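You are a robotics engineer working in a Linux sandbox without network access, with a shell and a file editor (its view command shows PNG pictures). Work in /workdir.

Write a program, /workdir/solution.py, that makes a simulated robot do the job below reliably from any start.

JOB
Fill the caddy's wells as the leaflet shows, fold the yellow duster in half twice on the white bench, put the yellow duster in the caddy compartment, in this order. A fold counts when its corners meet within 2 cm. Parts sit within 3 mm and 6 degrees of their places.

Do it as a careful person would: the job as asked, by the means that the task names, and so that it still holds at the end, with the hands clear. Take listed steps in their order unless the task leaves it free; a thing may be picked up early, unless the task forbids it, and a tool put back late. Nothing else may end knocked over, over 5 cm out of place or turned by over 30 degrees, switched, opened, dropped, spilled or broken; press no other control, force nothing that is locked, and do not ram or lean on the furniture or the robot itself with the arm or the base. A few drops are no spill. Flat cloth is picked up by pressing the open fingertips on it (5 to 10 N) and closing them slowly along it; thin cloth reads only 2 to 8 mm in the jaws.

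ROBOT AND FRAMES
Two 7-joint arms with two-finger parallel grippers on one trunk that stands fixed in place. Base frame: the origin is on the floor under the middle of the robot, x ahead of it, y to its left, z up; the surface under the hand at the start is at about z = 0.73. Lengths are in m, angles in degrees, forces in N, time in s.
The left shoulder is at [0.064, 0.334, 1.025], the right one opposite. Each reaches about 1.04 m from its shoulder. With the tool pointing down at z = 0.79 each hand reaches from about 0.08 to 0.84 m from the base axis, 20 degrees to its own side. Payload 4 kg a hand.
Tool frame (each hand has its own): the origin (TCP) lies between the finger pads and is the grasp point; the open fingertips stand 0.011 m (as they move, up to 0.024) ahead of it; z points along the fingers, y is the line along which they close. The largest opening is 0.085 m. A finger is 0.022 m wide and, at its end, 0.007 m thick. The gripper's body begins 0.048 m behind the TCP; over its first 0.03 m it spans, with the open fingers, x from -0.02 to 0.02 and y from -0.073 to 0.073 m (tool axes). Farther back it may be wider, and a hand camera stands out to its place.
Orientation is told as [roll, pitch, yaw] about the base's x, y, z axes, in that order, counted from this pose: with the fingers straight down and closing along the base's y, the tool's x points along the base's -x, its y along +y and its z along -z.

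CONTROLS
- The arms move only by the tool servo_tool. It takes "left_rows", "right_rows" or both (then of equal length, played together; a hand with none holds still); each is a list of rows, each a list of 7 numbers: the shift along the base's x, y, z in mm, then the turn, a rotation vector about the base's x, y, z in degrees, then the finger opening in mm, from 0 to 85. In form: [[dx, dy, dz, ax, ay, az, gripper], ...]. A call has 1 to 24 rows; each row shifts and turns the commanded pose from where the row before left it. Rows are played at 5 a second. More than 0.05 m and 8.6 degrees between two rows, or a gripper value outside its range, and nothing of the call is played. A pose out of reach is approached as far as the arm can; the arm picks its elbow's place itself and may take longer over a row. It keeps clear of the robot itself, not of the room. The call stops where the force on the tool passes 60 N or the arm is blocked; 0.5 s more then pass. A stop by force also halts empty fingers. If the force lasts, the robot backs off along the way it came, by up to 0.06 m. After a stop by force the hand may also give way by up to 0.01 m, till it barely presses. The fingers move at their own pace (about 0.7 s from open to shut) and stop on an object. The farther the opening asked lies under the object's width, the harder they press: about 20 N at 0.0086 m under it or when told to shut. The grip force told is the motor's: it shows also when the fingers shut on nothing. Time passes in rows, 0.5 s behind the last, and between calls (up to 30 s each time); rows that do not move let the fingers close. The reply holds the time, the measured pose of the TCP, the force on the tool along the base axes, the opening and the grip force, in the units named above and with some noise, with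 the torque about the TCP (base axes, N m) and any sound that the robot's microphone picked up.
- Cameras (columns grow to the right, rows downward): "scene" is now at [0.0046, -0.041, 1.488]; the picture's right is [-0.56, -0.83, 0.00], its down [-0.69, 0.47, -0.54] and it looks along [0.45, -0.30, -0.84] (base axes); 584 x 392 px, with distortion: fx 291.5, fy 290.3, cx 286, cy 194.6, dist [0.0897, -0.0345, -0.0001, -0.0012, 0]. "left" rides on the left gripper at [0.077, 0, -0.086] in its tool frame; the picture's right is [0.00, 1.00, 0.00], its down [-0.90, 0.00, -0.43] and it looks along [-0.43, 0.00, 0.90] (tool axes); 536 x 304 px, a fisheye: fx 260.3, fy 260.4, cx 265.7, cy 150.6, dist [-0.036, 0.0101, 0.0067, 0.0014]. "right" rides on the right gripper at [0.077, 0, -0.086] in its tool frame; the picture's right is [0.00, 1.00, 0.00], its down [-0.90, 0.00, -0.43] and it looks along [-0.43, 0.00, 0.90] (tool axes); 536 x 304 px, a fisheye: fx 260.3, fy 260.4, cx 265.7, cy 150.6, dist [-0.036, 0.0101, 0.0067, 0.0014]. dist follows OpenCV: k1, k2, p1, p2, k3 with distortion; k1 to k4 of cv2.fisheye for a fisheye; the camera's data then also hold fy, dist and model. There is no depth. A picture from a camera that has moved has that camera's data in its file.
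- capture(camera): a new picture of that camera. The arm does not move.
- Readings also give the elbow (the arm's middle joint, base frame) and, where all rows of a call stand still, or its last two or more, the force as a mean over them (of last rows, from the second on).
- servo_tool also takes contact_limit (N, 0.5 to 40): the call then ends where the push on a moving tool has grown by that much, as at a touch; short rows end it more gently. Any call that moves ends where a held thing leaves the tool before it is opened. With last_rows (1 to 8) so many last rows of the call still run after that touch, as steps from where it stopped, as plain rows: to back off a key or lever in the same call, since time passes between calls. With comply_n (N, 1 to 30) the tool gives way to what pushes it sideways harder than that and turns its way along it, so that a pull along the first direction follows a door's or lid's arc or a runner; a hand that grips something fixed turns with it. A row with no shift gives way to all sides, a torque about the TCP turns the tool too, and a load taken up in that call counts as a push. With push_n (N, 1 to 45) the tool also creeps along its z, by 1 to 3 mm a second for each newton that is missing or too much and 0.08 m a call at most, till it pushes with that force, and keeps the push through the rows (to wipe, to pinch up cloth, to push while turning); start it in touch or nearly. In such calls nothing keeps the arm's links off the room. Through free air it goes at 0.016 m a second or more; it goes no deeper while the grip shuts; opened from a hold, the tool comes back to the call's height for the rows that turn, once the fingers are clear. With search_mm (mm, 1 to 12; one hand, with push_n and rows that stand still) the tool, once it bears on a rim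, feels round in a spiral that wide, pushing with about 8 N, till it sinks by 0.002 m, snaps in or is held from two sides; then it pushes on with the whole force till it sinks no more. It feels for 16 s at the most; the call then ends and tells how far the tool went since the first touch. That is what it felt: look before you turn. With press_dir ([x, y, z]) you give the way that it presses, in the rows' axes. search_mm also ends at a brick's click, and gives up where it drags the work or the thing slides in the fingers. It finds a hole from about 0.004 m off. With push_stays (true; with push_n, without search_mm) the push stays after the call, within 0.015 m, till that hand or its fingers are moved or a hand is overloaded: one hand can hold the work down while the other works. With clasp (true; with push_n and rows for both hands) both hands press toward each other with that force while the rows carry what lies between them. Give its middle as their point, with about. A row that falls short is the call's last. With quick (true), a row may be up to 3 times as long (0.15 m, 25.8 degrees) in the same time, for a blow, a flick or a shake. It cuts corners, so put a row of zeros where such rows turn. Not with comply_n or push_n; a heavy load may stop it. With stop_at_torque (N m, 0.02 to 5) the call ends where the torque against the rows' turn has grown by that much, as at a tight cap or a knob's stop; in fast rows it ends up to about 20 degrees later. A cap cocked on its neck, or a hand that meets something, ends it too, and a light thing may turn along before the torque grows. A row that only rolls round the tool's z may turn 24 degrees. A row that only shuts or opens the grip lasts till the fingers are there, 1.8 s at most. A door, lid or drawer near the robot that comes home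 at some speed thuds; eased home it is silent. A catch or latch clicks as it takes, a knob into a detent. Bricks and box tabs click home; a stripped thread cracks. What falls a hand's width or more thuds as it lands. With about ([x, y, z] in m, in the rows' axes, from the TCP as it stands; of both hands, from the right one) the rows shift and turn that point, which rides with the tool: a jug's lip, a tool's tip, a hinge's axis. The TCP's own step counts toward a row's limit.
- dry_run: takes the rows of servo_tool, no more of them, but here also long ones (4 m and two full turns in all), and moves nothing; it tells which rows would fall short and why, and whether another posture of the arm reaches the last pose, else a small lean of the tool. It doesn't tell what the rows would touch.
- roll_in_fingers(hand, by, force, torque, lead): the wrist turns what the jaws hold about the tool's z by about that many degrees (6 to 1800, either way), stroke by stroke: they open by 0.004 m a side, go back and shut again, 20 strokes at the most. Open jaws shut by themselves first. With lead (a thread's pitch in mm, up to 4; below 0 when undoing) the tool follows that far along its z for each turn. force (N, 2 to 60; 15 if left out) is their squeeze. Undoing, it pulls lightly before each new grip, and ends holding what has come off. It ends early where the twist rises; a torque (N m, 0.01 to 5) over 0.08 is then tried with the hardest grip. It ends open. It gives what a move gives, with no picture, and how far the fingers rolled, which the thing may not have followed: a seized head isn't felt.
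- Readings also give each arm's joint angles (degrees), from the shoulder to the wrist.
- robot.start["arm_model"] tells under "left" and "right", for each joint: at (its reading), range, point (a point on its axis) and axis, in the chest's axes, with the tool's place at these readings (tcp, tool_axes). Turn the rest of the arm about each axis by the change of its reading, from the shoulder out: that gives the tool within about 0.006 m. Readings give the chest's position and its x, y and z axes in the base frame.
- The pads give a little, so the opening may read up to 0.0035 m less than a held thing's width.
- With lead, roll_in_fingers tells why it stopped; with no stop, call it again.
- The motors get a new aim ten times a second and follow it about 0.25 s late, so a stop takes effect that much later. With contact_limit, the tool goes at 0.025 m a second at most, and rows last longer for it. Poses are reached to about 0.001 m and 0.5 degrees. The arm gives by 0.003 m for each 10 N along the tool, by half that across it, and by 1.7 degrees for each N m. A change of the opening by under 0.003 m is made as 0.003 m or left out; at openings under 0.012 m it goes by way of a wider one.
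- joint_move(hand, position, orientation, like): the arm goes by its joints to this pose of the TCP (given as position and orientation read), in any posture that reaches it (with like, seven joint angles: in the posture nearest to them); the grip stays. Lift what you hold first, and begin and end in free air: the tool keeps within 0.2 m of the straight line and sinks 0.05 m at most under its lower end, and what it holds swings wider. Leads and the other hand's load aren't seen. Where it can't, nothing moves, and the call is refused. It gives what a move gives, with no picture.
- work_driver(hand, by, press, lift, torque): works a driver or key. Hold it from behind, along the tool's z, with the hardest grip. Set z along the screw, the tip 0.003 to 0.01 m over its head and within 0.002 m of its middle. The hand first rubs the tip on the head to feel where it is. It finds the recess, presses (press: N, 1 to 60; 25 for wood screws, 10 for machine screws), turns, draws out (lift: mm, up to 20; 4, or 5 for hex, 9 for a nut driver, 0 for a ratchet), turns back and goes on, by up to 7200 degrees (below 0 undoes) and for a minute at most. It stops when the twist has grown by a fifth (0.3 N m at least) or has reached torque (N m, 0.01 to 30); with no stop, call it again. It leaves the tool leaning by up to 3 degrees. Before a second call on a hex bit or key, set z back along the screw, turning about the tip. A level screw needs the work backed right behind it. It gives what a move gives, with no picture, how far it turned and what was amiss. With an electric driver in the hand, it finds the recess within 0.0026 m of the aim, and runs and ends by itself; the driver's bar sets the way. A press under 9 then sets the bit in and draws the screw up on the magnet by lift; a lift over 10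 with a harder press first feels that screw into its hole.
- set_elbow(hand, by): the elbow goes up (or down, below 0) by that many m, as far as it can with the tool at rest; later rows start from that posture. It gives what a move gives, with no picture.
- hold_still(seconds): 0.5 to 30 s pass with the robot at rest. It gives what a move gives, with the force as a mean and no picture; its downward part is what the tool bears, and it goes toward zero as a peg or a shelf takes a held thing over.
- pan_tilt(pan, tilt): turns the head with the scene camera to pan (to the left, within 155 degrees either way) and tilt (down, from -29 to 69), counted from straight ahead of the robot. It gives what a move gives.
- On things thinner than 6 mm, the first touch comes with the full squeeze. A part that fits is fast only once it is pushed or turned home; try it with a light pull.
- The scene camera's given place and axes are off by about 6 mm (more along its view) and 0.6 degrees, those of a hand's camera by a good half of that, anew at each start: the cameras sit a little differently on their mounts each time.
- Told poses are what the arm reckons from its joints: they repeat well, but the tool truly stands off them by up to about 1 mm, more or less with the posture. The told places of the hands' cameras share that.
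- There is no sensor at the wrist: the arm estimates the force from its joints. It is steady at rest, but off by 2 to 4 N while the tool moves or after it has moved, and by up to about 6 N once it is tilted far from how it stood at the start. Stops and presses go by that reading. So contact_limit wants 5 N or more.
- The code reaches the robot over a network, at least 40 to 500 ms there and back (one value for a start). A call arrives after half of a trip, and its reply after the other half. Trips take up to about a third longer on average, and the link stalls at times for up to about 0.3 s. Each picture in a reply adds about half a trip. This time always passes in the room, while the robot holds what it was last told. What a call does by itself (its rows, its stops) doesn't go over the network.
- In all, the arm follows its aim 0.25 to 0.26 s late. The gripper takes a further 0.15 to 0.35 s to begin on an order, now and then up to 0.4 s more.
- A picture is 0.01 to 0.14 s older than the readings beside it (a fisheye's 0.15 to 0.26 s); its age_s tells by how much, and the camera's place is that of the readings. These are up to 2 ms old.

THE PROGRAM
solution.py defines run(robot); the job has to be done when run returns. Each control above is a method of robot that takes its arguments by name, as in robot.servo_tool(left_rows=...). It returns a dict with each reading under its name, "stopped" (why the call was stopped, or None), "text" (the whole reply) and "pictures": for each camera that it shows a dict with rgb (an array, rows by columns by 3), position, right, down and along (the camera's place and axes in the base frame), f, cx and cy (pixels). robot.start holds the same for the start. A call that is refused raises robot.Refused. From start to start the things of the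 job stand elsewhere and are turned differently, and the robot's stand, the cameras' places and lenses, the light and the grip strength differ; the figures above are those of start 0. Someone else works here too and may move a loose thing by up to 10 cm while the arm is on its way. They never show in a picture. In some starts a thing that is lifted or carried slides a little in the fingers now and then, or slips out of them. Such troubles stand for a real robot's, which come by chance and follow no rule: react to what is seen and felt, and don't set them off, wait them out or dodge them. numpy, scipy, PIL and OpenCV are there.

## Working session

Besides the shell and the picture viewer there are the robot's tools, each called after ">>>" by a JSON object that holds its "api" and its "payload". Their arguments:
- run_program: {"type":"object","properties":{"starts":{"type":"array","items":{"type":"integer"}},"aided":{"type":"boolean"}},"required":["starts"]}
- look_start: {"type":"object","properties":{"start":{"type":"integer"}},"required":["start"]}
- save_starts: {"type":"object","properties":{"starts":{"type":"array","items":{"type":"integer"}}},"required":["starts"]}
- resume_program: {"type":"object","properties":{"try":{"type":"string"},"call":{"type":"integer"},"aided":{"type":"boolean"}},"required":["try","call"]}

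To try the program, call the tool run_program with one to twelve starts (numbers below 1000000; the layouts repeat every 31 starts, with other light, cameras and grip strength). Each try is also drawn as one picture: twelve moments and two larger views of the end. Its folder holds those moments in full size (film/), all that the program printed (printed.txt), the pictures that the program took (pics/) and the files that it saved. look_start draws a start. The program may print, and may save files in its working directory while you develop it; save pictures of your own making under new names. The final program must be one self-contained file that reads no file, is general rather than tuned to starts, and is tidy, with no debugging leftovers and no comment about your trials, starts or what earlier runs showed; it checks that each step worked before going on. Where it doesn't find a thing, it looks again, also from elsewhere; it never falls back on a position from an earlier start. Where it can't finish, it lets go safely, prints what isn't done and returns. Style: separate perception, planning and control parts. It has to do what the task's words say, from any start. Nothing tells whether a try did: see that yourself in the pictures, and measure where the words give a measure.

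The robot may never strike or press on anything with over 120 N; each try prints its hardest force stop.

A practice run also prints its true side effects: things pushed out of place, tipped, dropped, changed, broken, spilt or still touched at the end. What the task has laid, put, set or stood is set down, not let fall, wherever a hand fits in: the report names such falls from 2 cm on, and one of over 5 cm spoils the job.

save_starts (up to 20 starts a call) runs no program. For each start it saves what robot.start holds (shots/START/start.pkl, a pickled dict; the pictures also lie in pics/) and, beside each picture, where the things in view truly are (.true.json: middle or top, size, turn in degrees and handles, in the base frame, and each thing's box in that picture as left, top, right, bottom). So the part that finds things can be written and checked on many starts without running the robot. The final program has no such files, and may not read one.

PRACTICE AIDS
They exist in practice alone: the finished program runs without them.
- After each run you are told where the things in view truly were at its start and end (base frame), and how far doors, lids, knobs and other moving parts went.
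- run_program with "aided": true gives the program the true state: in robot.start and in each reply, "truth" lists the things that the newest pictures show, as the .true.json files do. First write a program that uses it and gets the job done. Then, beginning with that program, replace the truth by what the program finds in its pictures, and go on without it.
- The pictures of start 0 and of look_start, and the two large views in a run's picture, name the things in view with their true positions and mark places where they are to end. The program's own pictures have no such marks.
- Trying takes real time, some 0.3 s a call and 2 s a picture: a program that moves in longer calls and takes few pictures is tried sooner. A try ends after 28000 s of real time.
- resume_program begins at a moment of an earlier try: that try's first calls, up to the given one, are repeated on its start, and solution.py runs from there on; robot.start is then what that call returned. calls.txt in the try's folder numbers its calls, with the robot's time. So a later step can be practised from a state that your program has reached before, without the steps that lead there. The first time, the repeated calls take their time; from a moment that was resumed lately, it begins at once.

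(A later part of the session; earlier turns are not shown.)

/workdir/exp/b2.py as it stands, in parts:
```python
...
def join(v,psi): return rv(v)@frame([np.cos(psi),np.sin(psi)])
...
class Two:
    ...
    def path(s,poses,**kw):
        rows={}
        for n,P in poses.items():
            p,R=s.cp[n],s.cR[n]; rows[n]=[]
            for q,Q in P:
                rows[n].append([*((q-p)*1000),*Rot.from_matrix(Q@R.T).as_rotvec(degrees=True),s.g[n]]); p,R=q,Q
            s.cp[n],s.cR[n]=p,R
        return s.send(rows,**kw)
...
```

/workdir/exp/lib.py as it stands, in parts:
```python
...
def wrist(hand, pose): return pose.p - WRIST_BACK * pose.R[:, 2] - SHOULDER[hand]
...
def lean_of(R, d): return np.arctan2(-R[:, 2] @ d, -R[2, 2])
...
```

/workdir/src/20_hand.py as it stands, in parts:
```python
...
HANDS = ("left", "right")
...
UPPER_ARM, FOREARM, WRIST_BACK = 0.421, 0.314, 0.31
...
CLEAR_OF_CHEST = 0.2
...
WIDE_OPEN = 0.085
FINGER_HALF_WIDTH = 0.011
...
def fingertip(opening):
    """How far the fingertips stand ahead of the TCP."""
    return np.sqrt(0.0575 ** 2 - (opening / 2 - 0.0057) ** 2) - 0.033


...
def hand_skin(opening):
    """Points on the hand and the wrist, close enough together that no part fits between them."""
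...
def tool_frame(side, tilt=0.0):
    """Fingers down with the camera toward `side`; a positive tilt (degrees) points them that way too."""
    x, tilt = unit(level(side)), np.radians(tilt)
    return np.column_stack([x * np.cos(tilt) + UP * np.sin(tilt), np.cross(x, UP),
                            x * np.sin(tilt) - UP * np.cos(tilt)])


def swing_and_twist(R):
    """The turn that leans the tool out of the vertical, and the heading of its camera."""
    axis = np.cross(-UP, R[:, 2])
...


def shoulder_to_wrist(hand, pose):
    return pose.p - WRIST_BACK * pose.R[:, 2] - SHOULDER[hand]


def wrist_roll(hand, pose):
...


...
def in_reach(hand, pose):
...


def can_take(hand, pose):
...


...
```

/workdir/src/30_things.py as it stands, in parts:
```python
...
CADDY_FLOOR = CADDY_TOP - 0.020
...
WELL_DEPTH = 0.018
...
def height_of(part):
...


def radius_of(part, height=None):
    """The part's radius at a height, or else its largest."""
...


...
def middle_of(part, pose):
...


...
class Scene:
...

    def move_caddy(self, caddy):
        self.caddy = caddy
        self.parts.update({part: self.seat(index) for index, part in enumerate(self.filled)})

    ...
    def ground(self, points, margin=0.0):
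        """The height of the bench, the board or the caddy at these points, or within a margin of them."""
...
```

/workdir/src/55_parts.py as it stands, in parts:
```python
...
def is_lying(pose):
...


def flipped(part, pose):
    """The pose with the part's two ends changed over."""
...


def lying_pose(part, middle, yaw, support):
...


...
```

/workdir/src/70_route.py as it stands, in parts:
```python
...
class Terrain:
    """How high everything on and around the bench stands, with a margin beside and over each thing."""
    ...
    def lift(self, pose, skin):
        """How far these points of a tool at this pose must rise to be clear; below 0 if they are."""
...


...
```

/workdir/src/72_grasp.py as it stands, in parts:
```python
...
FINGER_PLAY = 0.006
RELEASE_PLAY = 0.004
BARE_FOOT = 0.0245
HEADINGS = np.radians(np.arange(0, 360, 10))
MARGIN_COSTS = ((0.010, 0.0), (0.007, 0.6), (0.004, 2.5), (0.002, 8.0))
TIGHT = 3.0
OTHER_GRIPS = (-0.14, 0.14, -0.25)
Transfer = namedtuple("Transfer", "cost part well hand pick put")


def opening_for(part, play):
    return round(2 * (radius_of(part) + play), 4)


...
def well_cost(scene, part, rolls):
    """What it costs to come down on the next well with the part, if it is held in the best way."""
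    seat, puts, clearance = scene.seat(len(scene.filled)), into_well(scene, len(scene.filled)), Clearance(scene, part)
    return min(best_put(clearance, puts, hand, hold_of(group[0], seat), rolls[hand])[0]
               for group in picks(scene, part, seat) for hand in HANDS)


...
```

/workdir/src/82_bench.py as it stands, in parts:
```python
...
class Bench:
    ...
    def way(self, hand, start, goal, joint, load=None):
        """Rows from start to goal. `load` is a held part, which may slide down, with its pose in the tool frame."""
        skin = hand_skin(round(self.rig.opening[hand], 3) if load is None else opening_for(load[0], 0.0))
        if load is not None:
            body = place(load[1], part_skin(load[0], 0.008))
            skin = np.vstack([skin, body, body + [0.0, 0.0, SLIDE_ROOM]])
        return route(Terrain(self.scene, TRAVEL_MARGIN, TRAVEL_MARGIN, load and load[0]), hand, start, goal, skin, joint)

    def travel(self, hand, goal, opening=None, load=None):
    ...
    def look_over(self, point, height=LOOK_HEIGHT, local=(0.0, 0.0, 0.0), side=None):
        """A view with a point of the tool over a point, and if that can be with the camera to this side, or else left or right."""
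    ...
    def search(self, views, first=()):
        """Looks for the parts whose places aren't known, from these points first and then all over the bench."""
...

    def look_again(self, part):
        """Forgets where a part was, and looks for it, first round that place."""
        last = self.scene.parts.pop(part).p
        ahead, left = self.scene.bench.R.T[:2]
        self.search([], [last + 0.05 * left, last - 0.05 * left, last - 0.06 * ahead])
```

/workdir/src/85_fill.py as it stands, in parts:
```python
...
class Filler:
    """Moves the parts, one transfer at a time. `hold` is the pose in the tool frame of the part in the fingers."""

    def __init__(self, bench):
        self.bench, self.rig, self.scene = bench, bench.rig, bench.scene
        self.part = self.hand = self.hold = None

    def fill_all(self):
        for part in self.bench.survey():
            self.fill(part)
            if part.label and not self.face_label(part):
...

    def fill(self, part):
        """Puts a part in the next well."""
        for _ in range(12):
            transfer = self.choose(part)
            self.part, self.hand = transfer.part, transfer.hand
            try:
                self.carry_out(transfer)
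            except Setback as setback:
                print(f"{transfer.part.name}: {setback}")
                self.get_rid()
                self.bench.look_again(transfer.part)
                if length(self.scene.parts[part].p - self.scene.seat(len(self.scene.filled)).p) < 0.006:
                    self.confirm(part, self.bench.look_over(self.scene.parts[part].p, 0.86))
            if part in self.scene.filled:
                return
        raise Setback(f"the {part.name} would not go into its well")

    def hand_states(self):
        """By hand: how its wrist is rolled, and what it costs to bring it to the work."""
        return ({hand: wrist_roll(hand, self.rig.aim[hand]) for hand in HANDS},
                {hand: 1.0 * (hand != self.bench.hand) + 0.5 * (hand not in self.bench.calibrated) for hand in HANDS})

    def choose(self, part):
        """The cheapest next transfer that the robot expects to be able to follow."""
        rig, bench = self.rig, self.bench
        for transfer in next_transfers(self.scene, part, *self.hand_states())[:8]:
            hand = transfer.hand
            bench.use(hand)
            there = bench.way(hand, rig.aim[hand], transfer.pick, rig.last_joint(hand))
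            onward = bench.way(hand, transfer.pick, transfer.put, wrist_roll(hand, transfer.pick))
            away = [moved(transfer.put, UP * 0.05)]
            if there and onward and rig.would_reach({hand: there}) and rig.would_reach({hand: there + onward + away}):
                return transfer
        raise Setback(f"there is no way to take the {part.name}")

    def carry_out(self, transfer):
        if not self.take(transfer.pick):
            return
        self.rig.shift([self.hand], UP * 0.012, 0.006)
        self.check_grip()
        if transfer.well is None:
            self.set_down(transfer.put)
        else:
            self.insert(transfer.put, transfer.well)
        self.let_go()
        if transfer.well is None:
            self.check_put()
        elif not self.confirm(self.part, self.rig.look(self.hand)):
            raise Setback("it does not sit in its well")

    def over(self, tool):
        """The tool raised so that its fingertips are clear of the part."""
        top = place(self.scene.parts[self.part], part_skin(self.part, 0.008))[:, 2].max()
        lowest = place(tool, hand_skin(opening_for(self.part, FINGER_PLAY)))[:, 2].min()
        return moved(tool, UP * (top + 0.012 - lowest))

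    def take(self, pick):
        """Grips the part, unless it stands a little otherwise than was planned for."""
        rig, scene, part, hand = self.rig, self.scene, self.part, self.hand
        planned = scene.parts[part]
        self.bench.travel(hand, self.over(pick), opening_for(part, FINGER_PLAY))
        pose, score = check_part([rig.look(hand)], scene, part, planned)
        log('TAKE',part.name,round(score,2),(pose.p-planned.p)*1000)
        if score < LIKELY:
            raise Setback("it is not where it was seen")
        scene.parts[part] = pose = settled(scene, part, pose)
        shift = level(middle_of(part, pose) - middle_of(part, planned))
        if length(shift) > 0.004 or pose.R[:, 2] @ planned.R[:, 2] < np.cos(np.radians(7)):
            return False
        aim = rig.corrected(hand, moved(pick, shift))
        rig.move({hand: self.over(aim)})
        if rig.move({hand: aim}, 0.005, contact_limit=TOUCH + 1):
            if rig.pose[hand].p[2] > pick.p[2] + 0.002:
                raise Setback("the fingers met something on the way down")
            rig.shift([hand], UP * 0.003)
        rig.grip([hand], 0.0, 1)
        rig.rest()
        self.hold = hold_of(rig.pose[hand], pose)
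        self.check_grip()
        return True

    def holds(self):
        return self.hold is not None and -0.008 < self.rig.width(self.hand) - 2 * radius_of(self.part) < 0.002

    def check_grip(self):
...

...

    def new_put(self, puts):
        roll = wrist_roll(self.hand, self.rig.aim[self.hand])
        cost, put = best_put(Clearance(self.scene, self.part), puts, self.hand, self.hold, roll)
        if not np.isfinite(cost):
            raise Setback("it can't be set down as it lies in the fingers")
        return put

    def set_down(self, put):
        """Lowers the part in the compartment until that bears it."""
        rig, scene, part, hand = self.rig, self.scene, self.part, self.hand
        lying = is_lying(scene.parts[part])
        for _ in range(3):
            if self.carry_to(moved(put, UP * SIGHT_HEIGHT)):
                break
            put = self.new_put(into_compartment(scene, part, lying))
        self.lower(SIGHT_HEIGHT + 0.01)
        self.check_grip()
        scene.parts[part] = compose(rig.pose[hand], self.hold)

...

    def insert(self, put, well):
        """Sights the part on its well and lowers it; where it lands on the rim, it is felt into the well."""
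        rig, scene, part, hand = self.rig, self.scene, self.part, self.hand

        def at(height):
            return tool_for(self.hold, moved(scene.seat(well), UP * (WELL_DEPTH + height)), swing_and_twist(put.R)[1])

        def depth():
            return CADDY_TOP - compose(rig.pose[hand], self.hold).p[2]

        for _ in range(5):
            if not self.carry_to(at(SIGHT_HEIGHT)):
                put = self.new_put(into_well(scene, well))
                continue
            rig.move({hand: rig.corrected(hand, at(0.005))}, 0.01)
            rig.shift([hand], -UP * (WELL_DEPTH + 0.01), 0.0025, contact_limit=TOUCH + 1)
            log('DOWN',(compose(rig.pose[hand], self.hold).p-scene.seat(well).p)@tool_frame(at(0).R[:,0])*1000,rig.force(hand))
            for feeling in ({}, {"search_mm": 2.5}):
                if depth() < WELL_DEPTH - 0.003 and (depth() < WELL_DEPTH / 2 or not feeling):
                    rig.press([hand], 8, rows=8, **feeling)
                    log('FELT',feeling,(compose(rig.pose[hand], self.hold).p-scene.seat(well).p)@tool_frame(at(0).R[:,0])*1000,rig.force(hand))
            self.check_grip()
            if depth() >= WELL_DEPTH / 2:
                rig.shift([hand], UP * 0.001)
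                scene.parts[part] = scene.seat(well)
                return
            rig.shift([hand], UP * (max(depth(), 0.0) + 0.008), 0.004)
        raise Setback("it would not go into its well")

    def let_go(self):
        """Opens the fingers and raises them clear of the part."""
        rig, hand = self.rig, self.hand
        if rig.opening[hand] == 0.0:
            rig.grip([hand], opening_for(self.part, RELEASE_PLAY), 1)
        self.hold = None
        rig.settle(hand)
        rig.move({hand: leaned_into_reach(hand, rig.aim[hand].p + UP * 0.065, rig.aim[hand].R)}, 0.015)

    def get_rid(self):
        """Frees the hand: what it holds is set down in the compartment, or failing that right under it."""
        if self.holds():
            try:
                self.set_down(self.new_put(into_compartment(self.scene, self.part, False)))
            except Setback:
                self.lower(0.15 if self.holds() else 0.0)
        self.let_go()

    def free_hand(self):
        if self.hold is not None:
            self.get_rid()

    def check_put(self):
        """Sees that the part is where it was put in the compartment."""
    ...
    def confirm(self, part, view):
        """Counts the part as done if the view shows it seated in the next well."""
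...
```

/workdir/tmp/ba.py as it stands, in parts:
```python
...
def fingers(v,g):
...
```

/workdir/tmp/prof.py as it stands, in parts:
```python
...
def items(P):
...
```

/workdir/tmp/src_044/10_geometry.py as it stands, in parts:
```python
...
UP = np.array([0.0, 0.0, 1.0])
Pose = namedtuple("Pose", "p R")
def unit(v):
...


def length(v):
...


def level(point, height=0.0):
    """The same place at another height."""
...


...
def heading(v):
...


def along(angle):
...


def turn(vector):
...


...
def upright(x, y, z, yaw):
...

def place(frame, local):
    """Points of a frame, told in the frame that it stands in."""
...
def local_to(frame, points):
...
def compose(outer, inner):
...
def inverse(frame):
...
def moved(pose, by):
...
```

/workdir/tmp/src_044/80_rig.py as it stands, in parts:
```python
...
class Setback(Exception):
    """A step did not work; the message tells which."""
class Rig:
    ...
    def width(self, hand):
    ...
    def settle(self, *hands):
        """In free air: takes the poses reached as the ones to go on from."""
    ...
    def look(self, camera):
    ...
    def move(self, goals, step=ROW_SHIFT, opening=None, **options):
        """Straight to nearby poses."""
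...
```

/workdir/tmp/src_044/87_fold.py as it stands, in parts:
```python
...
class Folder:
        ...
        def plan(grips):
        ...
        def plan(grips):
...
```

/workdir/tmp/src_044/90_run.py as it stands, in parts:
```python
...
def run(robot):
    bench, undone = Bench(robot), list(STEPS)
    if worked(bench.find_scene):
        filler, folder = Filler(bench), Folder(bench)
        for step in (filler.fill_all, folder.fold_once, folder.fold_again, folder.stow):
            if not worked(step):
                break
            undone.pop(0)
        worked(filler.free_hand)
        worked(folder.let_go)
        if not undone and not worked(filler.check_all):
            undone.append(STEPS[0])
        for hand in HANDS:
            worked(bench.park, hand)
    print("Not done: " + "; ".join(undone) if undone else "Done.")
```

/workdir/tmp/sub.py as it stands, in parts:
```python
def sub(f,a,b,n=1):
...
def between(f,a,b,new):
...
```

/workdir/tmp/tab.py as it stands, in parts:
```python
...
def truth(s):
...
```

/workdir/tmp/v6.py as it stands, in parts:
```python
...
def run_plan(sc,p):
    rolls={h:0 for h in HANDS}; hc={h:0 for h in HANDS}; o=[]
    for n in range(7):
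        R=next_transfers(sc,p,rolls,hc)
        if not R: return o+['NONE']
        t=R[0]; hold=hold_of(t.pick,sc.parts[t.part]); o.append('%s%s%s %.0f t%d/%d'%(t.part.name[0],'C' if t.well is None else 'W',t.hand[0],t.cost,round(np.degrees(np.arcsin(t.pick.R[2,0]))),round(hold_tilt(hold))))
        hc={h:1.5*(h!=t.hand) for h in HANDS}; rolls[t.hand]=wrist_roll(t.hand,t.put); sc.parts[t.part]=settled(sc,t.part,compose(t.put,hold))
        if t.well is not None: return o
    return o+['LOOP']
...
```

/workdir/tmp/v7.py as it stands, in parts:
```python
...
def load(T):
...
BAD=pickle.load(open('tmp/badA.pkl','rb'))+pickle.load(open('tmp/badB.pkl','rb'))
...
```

```bash
cd /workdir && grep -n "opening_for\|reach_down\|into_compartment\|Clearance(" src/*.py | grep -v "72_grasp" ; cat > tmp/e.py <<'E'
from sub import *
between('72_grasp.py','def opening_for(',None,'''def by_ends(hold):
    return abs(hold.R[1, 2]) > 0.7


def span_of(part, hold):
    """How wide a held part is between the pads."""
    return height_of(part) if by_ends(hold) else 2 * radius_of(part)


def opening_for(span, play):
    return round(min(span + 2 * play, WIDE_OPEN), 4)


def reach_down(span, R):
    """How far the fingertips reach under the TCP when they hold something this wide."""
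    return fingertip(span - 0.004) * abs(R[2, 2]) + FINGER_HALF_WIDTH * abs(R[2, 0]) + span / 2 * abs(R[2, 1])


def over_ground(scene, point, R, span):
    """The tool aimed at a point of a lying part, as deep as the ground allows."""
    height = max(scene.ground(point) + 0.0025, point[2] - 0.02) + reach_down(span, R)
    return Pose(point + R[:, 2] * (height - point[2]) / R[2, 2], R)


def picks(scene, part, pose, higher=0.0):
    """Tool poses that hold the part as it stands or lies, in groups that hold it the same way.

    `higher` moves the grip from its usual place toward the part's top.
    """
    span = 2 * radius_of(part)
    if is_lying(pose):
        waist = place(pose, UP * (part.waist + higher))
        for sign, tilt in itertools.product((1, -1), range(-60, 61, 10)):
            yield [over_ground(scene, waist, tool_frame(sign * pose.R[:, 2], tilt), span)]
        return
    standing = pose if pose.R[2, 2] > 0 else flipped(part, pose)
    for tilt in (0, 6, -6, 12, -12, 20, -20, 30, -30, 45, -45):
        middle = UP * (BARE_FOOT + higher + reach_down(span, tool_frame(along(0.0), tilt)))
        yield [compose(standing, Pose(middle, tool_frame(along(angle), tilt))) for angle in HEADINGS]


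def end_picks(scene, part, pose):
    """Tool poses that hold a lying part by its two ends, for where it lies too close along something."""
    axis = pose.R[:, 2]
    if abs(axis[2]) < 0.4:
        for y, tilt, aside in itertools.product((axis, -axis), np.radians(range(-45, 46, 15)), (0.0, 0.004, -0.004)):
            x = turn(axis * tilt) @ unit(np.cross(UP, y))
            R = np.column_stack([x, y, np.cross(x, y)])
            yield [over_ground(scene, middle_of(part, pose) + aside * x, R, height_of(part))]


def hold_of(tool, pose):
    """The part's pose in the tool frame once the pads have centred it."""
    hold = compose(inverse(tool), pose)
    if by_ends(hold):
        return hold
    axis = unit(hold.R[:, 2] * [1, 0, 1])
    return Pose(hold.p * [1, 0, 1], np.column_stack([np.cross([0, 1, 0], axis), [0, 1, 0], axis]))


def hold_tilt(hold):
    """By how many degrees the tool is tilted when the held part is upright."""
    return 90.0 if by_ends(hold) else np.degrees(np.arctan2(hold.R[0, 2], -hold.R[2, 2]))


def tool_for(hold, pose, angle):
    """The tool pose that stands a held part on this pose, with the camera toward `angle`."""
    return compose(Pose(pose.p, turn(UP * (angle + np.pi))), inverse(hold))


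class Clearance:
    """What it costs to come down on a pose with the fingers round a part."""

    def __init__(self, scene, part):
        self.scene, self.part = scene, part
        self.terrains = [(Terrain(scene, margin, 0.001, part), cost) for margin, cost in MARGIN_COSTS]

    def cost(self, hand, pose, hold, play):
        if not (can_take(hand, pose) and in_reach(hand, moved(pose, UP * 0.05))):
            return np.inf
        skin = hand_skin(opening_for(span_of(self.part, hold), play))
        cramped = 120 * max(CLEAR_OF_CHEST - place(pose, -UP * WRIST_BACK)[0], 0.0)
        return cramped + next((cost for terrain, cost in self.terrains if terrain.lift(pose, skin) <= 0), np.inf)


def into_well(clearance):
    """Ends of a transfer with the part in the next well, best where the neighbours don't hide the well."""
    scene = clearance.scene
    filled_side = scene.caddy.R[:, 1] * bool(scene.filled)

    def puts(hold):
        if abs(hold_tilt(hold)) < 21:
            for angle in HEADINGS:
                yield (1.5 * max(along(angle) @ filled_side, 0) + 0.06 * max(hold_tilt(hold), 0),
                       tool_for(hold, scene.next_seat(), angle))

    return puts


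def into_compartment(clearance):
    """Ends of a transfer with the part on a free spot of the compartment.

    It is stood upright if the hold allows that, else laid so that it can be stood up next. The middle is
    kept for parts that lie.
    """
    scene, part = clearance.scene, clearance.part
    others = [pose.p for other, pose in scene.parts.items() if other is not part and other not in scene.filled]
    spots = [(-0.025, 0.0), (-0.025, 0.04), (-0.025, -0.04)] if is_lying(scene.parts[part]) else [
        (-0.083, 0.083), (-0.083, -0.083), (-0.083, 0.0), (-0.02, 0.083), (-0.02, -0.083)]
    spots = [level(place(scene.caddy, [*spot, 0.0]), CADDY_FLOOR) for spot in spots]
    spots = [spot for spot in spots if all(length(spot - other) > 0.07 for other in others)][:3]

    @functools.lru_cache(maxsize=None)
    def standing_up(spot, degrees):
        laid = lying_pose(part, spots[spot], np.radians(degrees), CADDY_FLOOR)
        holds = [(pick, hold_of(pick, laid)) for pick, in picks(scene, part, laid)]
        return min([6.0] + [clearance.cost(hand, pick, hold, FINGER_PLAY) for pick, hold in holds
                            if abs(hold_tilt(hold)) < 51 for hand in HANDS])

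    def puts(hold):
        tilt = hold_tilt(hold)
        for (number, spot), angle in itertools.product(enumerate(spots), HEADINGS[::2]):
            if abs(tilt) < 61:
                yield 4.0 + 0.0008 * tilt ** 2, tool_for(hold, upright(*spot, 0.0), angle)
            elif abs(abs(tilt) - 90) < 46:
                R = tool_frame(along(angle), tilt - np.sign(tilt) * 90)
                yield (11.0 + standing_up(number, round(np.degrees(heading(R @ hold.R[:, 2])))),
                       Pose(spot + UP * radius_of(part) - R @ middle_of(part, hold), R))

    return puts


def best_put(clearance, target, hand, hold, roll):
    """The cost and the tool pose of the best of a target's ends for a held part, from this roll of the wrist."""
    ends = [(extra + clearance.cost(hand, tool, hold, RELEASE_PLAY) + 0.15 * abs(wrist_roll(hand, tool) - roll), tool)
            for extra, tool in target(hold)]
    return min(ends, key=lambda option: option[0], default=(np.inf, None))


def transfers(clearance, groups, to_well, hands):
    """Ways to move a part into the next well, or else the compartment, one for each hand and group of picks."""
    part, found = clearance.part, []
    target = into_well(clearance) if to_well else into_compartment(clearance)
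    for group, hand in itertools.product(groups, HANDS):
        hold = hold_of(group[0], clearance.scene.parts[part])
        cost, pick = min(((clearance.cost(hand, tool, hold, FINGER_PLAY) + hands.cost(hand, tool), tool) for tool in group),
                         key=lambda option: option[0])
        if np.isfinite(cost):
            extra, put = best_put(clearance, target, hand, hold, wrist_roll(hand, pick))
            found.append(Transfer(cost + extra + 0.04 * lean_of(pick), part, to_well, hand, pick, put))
    return [transfer for transfer in found if np.isfinite(transfer.cost)]


def twists(scene, part, by, hands):
    """Ways to turn a part in its well by an angle, or by as much of it as its neighbours and the wrist allow."""
    clearance, seat, step, found = Clearance(scene, part), scene.parts[part], HEADINGS[1], []
    shoulder = max(height for radius, height in part.profile if radius == radius_of(part))
    for group, hand in itertools.product(picks(scene, part, seat, shoulder - 0.014 - BARE_FOOT), HANDS):
        hold = hold_of(group[0], seat)
        costs = np.array([clearance.cost(hand, tool, hold, FINGER_PLAY) for tool in group])
        for first, pick in enumerate(group):
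            worst = np.maximum.accumulate(costs[(first + np.arange(int(abs(by) / step) + 2) * int(np.sign(by))) % len(group)])
            steps = np.sum(worst < TIGHT) - 1
            if steps > 0 and lean_of(pick) < 21:
                angle = np.clip(by, -steps * step, steps * step)
                cost = worst[steps] + 3.0 * (angle != by) + 3.0 * abs(by - angle) + 0.2 * lean_of(pick) + hands.cost(hand, pick)
                found.append(Transfer(cost, part, True, hand, pick, Pose(pick.p, turn(UP * angle) @ pick.R)))
    return sorted(found, key=lambda transfer: transfer.cost)


def dearer(options, extra):
    return [transfer._replace(cost=transfer.cost + extra) for transfer in options if np.isfinite(extra)]


def cheapest(options):
    return min((transfer.cost for transfer in options), default=np.inf)


def own_transfers(scene, part, hands):
    """Ways to take a part to the next well or by way of the compartment, with unusual grips only where it needs them."""
    clearance, pose, seat = Clearance(scene, part), scene.parts[part], scene.next_seat()
    later = min(best_put(clearance, into_well(clearance), hand, hold_of(group[0], seat), hands.rolls[hand])[0]
                for group in picks(scene, part, seat) for hand in HANDS)
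    grips = [(extra, picks(scene, part, pose, share * height_of(part))) for extra, share in GRIP_PLACES]
    for extra, groups in grips + [(8.0, end_picks(scene, part, pose))]:
        groups = list(groups)
        options = transfers(clearance, groups, True, hands) + dearer(transfers(clearance, groups, False, hands), later)
        if options:
            return dearer(options, extra)
    return []


def next_transfers(scene, part, hands):
    """The best next moves toward putting a part in its well: its own, or first taking away a neighbour of it or of the well."""
    options, ends = own_transfers(scene, part, hands), np.array([scene.parts[part].p, scene.next_seat().p])
    for other, pose in scene.parts.items():
        if cheapest(options) > TIGHT and other not in (part, *scene.filled) and length(ends - pose.p).min() < 0.15:
            cleared = copy.copy(scene)
            cleared.parts = {**scene.parts, other: moved(pose, -UP)}
            options += dearer(transfers(Clearance(scene, other), picks(scene, other, pose), False, hands),
                              min(cheapest(own_transfers(cleared, part, hands)), 40.0 + length(ends - pose.p).min()))
    return sorted(options, key=lambda transfer: transfer.cost)
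''')
sub('72_grasp.py','OTHER_GRIPS = (-0.14, 0.14, -0.25)\n','GRIP_PLACES = ((0.0, 0.0), (8.0, -0.14), (8.0, 0.14), (8.0, -0.25))\n')
sub('72_grasp.py','''Transfer = namedtuple("Transfer", "cost part well hand pick put")
''','''Transfer = namedtuple("Transfer", "cost part to_well hand pick put")


class Hands(namedtuple("Hands", "rolls efforts")):
    """By hand: how its wrist is rolled, and what it costs to bring it to the work."""

    def cost(self, hand, pose):
        return self.efforts[hand] + 0.15 * abs(wrist_roll(hand, pose) - self.rolls[hand])
''')
sub('20_hand.py','def shoulder_to_wrist(','''def lean_of(pose):
    """By how many degrees the fingers lean out of the vertical."""
    return np.degrees(length(swing_and_twist(pose.R)[0]))


def shoulder_to_wrist(''')
sub('30_things.py','    def move_caddy(','''    def next_seat(self):
        return self.seat(len(self.filled))

    def move_caddy(''')
sub('55_parts.py','scene.seat(len(scene.filled))','scene.next_seat()')
sub('82_bench.py','''        skin = hand_skin(round(self.rig.opening[hand], 3) if load is None else opening_for(load[0], 0.0))
''','''        skin = hand_skin(round(self.rig.opening[hand] if load is None else span_of(*load), 3))
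''')
f='85_fill.py'
sub(f,'''`hold` is the pose in the tool frame of the part in the fingers."""''','''`hold` is the pose in the tool frame of the part in the fingers,
    and `span` its width between them."""''')
sub(f,'self.part = self.hand = self.hold = None','self.part = self.hand = self.hold = self.span = None')
sub(f,'self.scene.seat(len(self.scene.filled)).p','self.scene.next_seat().p')
between(f,'    def hand_states(','    def choose(','''    def hands(self):
        return Hands({hand: wrist_roll(hand, self.rig.aim[hand]) for hand in HANDS},
                     {hand: 1.0 * (hand != self.bench.hand) + 0.5 * (hand not in self.bench.calibrated) for hand in HANDS})

''')
sub(f,'*self.hand_states()','self.hands()',0)
sub(f,'''        if transfer.well is None:
            self.set_down(transfer.put)
        else:
            self.insert(transfer.put, transfer.well)
        self.let_go()
        if transfer.well is None:
            self.check_put()
        elif not self.confirm(self.part, self.rig.look(self.hand)):
            raise Setback("it does not sit in its well")
''','''        if transfer.to_well:
            self.insert(transfer.put)
            self.let_go()
            if not self.confirm(self.part, self.rig.look(self.hand)):
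                raise Setback("it does not sit in its well")
        else:
            self.set_down(transfer.put)
            self.let_go()
            self.check_put()
''')
sub(f,'hand_skin(opening_for(self.part, FINGER_PLAY))','hand_skin(opening_for(self.span, FINGER_PLAY))')
sub(f,'''        self.bench.travel(hand, self.over(pick), opening_for(part, FINGER_PLAY))
''','''        self.span = span_of(part, hold_of(pick, planned))
        self.bench.travel(hand, self.over(pick), opening_for(self.span, FINGER_PLAY))
''')
sub(f,'self.rig.width(self.hand) - 2 * radius_of(self.part) < 0.002','self.rig.width(self.hand) - self.span < 0.002')
sub(f,'''    def new_put(self, puts):
        roll = wrist_roll(self.hand, self.rig.aim[self.hand])
        cost, put = best_put(Clearance(self.scene, self.part), puts, self.hand, self.hold, roll)
''','''    def new_put(self, into):
        clearance, roll = Clearance(self.scene, self.part), wrist_roll(self.hand, self.rig.aim[self.hand])
        cost, put = best_put(clearance, into(clearance), self.hand, self.hold, roll)
''')
sub(f,'''        rig, scene, part, hand = self.rig, self.scene, self.part, self.hand
        lying = is_lying(scene.parts[part])
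        for _ in range(3):''','''        for _ in range(3):''')
sub(f,'put = self.new_put(into_compartment(scene, part, lying))','put = self.new_put(into_compartment)')
sub(f,'''        self.check_grip()
        scene.parts[part] = compose(rig.pose[hand], self.hold)
''','''        self.check_grip()
        self.scene.parts[self.part] = compose(self.rig.pose[self.hand], self.hold)
''')
sub(f,'def insert(self, put, well):','def insert(self, put):')
sub(f,'scene.seat(well), UP * (WELL_DEPTH + height)','scene.next_seat(), UP * (WELL_DEPTH + height)')
sub(f,'self.new_put(into_well(scene, well))','self.new_put(into_well)')
sub(f,'self.hold).p-scene.seat(well).p','self.hold).p-scene.next_seat().p',0)
sub(f,'''                scene.parts[part] = scene.seat(well)
                return
''','''                scene.parts[part] = scene.next_seat()
                return
''')
sub(f,'opening_for(self.part, RELEASE_PLAY)','opening_for(self.span, RELEASE_PLAY)')
sub(f,'self.new_put(into_compartment(self.scene, self.part, False))','self.new_put(into_compartment)')
for g in('/workdir/tmp/plan.py','/workdir/tmp/v6.py'):
    sub(g,'next_transfers(sc,p,rolls,hc)','next_transfers(sc,p,Hands(rolls,hc))'); sub(g,"'C' if t.well is None else 'W'","'W' if t.to_well else 'C'"); sub(g,'t.well is not None','t.to_well')
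sub('/workdir/exp/f1.py','t.well','t.to_well')
E
PYTHONPATH=tmp python3 tmp/e.py; cat > tmp/v8.py <<'E'
from v7 import *
for T in BAD:
    sc,p=load(T); t0=time.time(); m=middle_of(p,sc.parts[p]); print(p.name[0],np.round(local_to(sc.caddy,m)[:2]*1000),np.round(local_to(sc.leaflet,m)[:2]*1000),' | '.join(run_plan(sc,p)),round(time.time()-t0,1),flush=True)
E
python3 tmp/v8.py & python3 tmp/plan.py > tmp/plan_new.txt; wait;  diff <(sed 's/ [0-9.]*$//' tmp/plan_after.txt) <(sed 's/ [0-9.]*$//' tmp/plan_new.txt)
```

```text
src/82_bench.py:35:        skin = hand_skin(round(self.rig.opening[hand], 3) if load is None else opening_for(load[0], 0.0))
src/85_fill.py:88:        lowest = place(tool, hand_skin(opening_for(self.part, FINGER_PLAY)))[:, 2].min()
src/85_fill.py:95:        self.bench.travel(hand, self.over(pick), opening_for(part, FINGER_PLAY))
src/85_fill.py:142:        cost, put = best_put(Clearance(self.scene, self.part), puts, self.hand, self.hold, roll)
src/85_fill.py:154:            put = self.new_put(into_compartment(scene, part, lying))
src/85_fill.py:197:            rig.grip([hand], opening_for(self.part, RELEASE_PLAY), 1)
src/85_fill.py:206:                self.set_down(self.new_put(into_compartment(self.scene, self.part, False)))
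b [157.  98.] [-106.  263.] bCr 19 t0/90 | bCr 7 t60/-30 | bWr 0 t0/0 4.3
b [38. 14.] [-239.  106.] bCr 20 t0/90 | bCl 9 t50/-40 | bWl 0 t0/0 2.7
r [153.  47.] [-206.   -9.] rCl 19 t0/90 | rCl 8 t60/-30 | rWl 0 t0/0 3.0
w [193.  -4.] [-40. 146.] wCr 12 t20/-70 | wCr 7 t60/-30 | wWr 0 t0/0 2.7
b [-60.  90.] [-138.  235.] bCr 29 t45/90 | bCr 8 t40/-50 | bWr 0 t-6/-6 5.2
r [-149.  136.] [-72. -31.] rCl 14 t10/100 | rCr 10 t40/-50 | rWr 0 t0/0 2.6
b [  25. -153.] [-217.   30.] bCl 19 t0/90 | bCl 8 t50/-40 | bWl 1 t0/0 9.2
w [139.  46.] [-195.   39.] wCr 21 t-30/90 | wCr 8 t-30/60 | wWr 1 t-12/-12 2.7
g [244.  98.] [  7. 246.] rCl 32 t0/0 | gCl 28 t-15/90 | gCr 9 t60/-30 | gWr 0 t0/0 7.7
o [146.  11.] [-88. 159.] oCr 19 t0/90 | oCr 8 t-40/50 | oWr 0 t0/0 8.8
r [41. 44.] [-191.  193.] rCr 20 t0/90 | rCr 7 t60/-30 | rWr 0 t0/0 3.0
w [  24. -154.] [-208.   -4.] wCl 19 t0/90 | wCl 8 t-40/50 | wWl 0 t0/0 3.0
r [142.  24.] [-90. 174.] rCl 20 t15/90 | rCl 9 t-30/60 | rWl 0 t-6/-6 2.7
r [150. -42.] [-88. 136.] rCl 19 t0/90 | rCl 8 t-40/50 | rWl 0 t0/0 2.8
w [138. -46.] [-105.  118.] wCl 20 t-15/90 | wCr 9 t60/-30 | wWr 1 t0/0 2.7
28c28
< 27 gWl 0.5 t8/0 | oWl 0.0 t0/0 | bWl 0.7 t0/0 | wWl 1.2 t12/12 | rWr 1.8 t0/0
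---
> 27 gWl 0.3 t2/-6 | oWl 0.0 t0/0 | bWl 0.7 t0/0 | wWl 1.2 t12/12 | rWr 1.8 t0/0
```

```bash
cd /workdir && cat > tmp/e.py <<'E'
from sub import *
f='85_fill.py'
between(f,'    def fill(self, part):','    def hands(','''    def fill(self, part):
        """Puts a part in the next well. After a setback it looks for the part anew, after every second one for all loose parts."""
        bench, scene, setbacks = self.bench, self.scene, 0
        for _ in range(16):
            self.part = part
            try:
                self.carry_out(self.choose(part))
            except Setback as setback:
                print(f"{self.part.name}: {setback}")
                self.get_rid()
                setbacks += 1
                bench.look_again(self.part, everything=setbacks % 2 == 0)
                if length(scene.parts[part].p - scene.next_seat().p) < 0.006:
                    self.confirm(part, bench.look_over(scene.parts[part].p, 0.86))
            if part in scene.filled:
                return
            if setbacks > 6:
                break
        raise Setback(f"the {part.name} would not go into its well")

''')
sub(f,'raise Setback(f"there is no way to take the {part.name}")','raise Setback("there is no way to take it")')
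sub(f,'''    def carry_out(self, transfer):
''','''    def carry_out(self, transfer):
        self.part, self.hand = transfer.part, transfer.hand
''')
sub(f,'''        self.bench.travel(hand, self.over(pick), opening_for(self.span, FINGER_PLAY))
''','''        self.bench.travel(hand, self.over(pick), opening_for(self.span, FINGER_PLAY))
''')
sub(f,'''        rig.move({hand: self.over(aim)})
        if rig.move''','''        rig.move({hand: self.over(aim)})
        self.engaged = True
        if rig.move''')
sub(f,'''        self.part = self.hand = self.hold = self.span = None
''','''        self.part = self.hand = self.hold = self.span = None
        self.engaged = False
''')
sub(f,'''`hold` is the pose in the tool frame of the part in the fingers,
    and `span` its width between them."""''','''

    `engaged` tells whether the fingers are down round a part, `hold` its pose in the tool frame once they
    grip it, and `span` its width between them.
    """''')
sub(f,'one transfer at a time. \n','one transfer at a time.\n')
sub(f,'''        rig, hand = self.rig, self.hand
        if rig.opening[hand] == 0.0:''','''        rig, hand = self.rig, self.hand
        if not self.engaged:
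            return
        if rig.opening[hand] == 0.0:''')
sub(f,'''        self.hold = None
        rig.settle(hand)''','''        self.hold, self.engaged = None, False
        rig.settle(hand)''')
sub(f,'''    def free_hand(self):
        if self.hold is not None:
            self.get_rid()

''','')
sub('90_run.py','filler.free_hand','filler.get_rid')
between('82_bench.py','    def look_again(',None,'''    def look_again(self, part, everything=False):
        """Forgets where a part was, or all loose parts, and looks for them, first round that part's place."""
        scene = self.scene
        last, (ahead, left) = scene.parts.pop(part).p, scene.bench.R.T[:2]
        if everything:
            scene.parts = {other: scene.parts[other] for other in scene.filled}
        self.search([], [last + 0.05 * left, last - 0.05 * left, last - 0.06 * ahead])
''')
E
PYTHONPATH=tmp python3 tmp/e.py; cat exp/f2.py; python3 - <<'E'
import sys; sys.path.insert(0,'tmp')
import tab
for s in (6,16,20,26,27):
    T=tab.truth(s); print(s,[(n,t['tilt']) for n,t in T.items() if t.get('tilt',0)>10 and 'leaf' not in n])
E
grep -c "not in the fingers" runs/0[34]*/log.txt | grep -v ":0"
```

```text
def run2(robot):
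    B=Bench(robot); B.find_scene(); F=Filler(B); F.fill_all(); F.check_all(); print('Filled')
6 [('orange polish bottle', 90)]
16 [('white swab tube', 90)]
20 [('blue polish bottle', 90)]
26 [('orange polish bottle', 90)]
27 [('green wax pot', 17)]
runs/045_start450/log.txt:1
```

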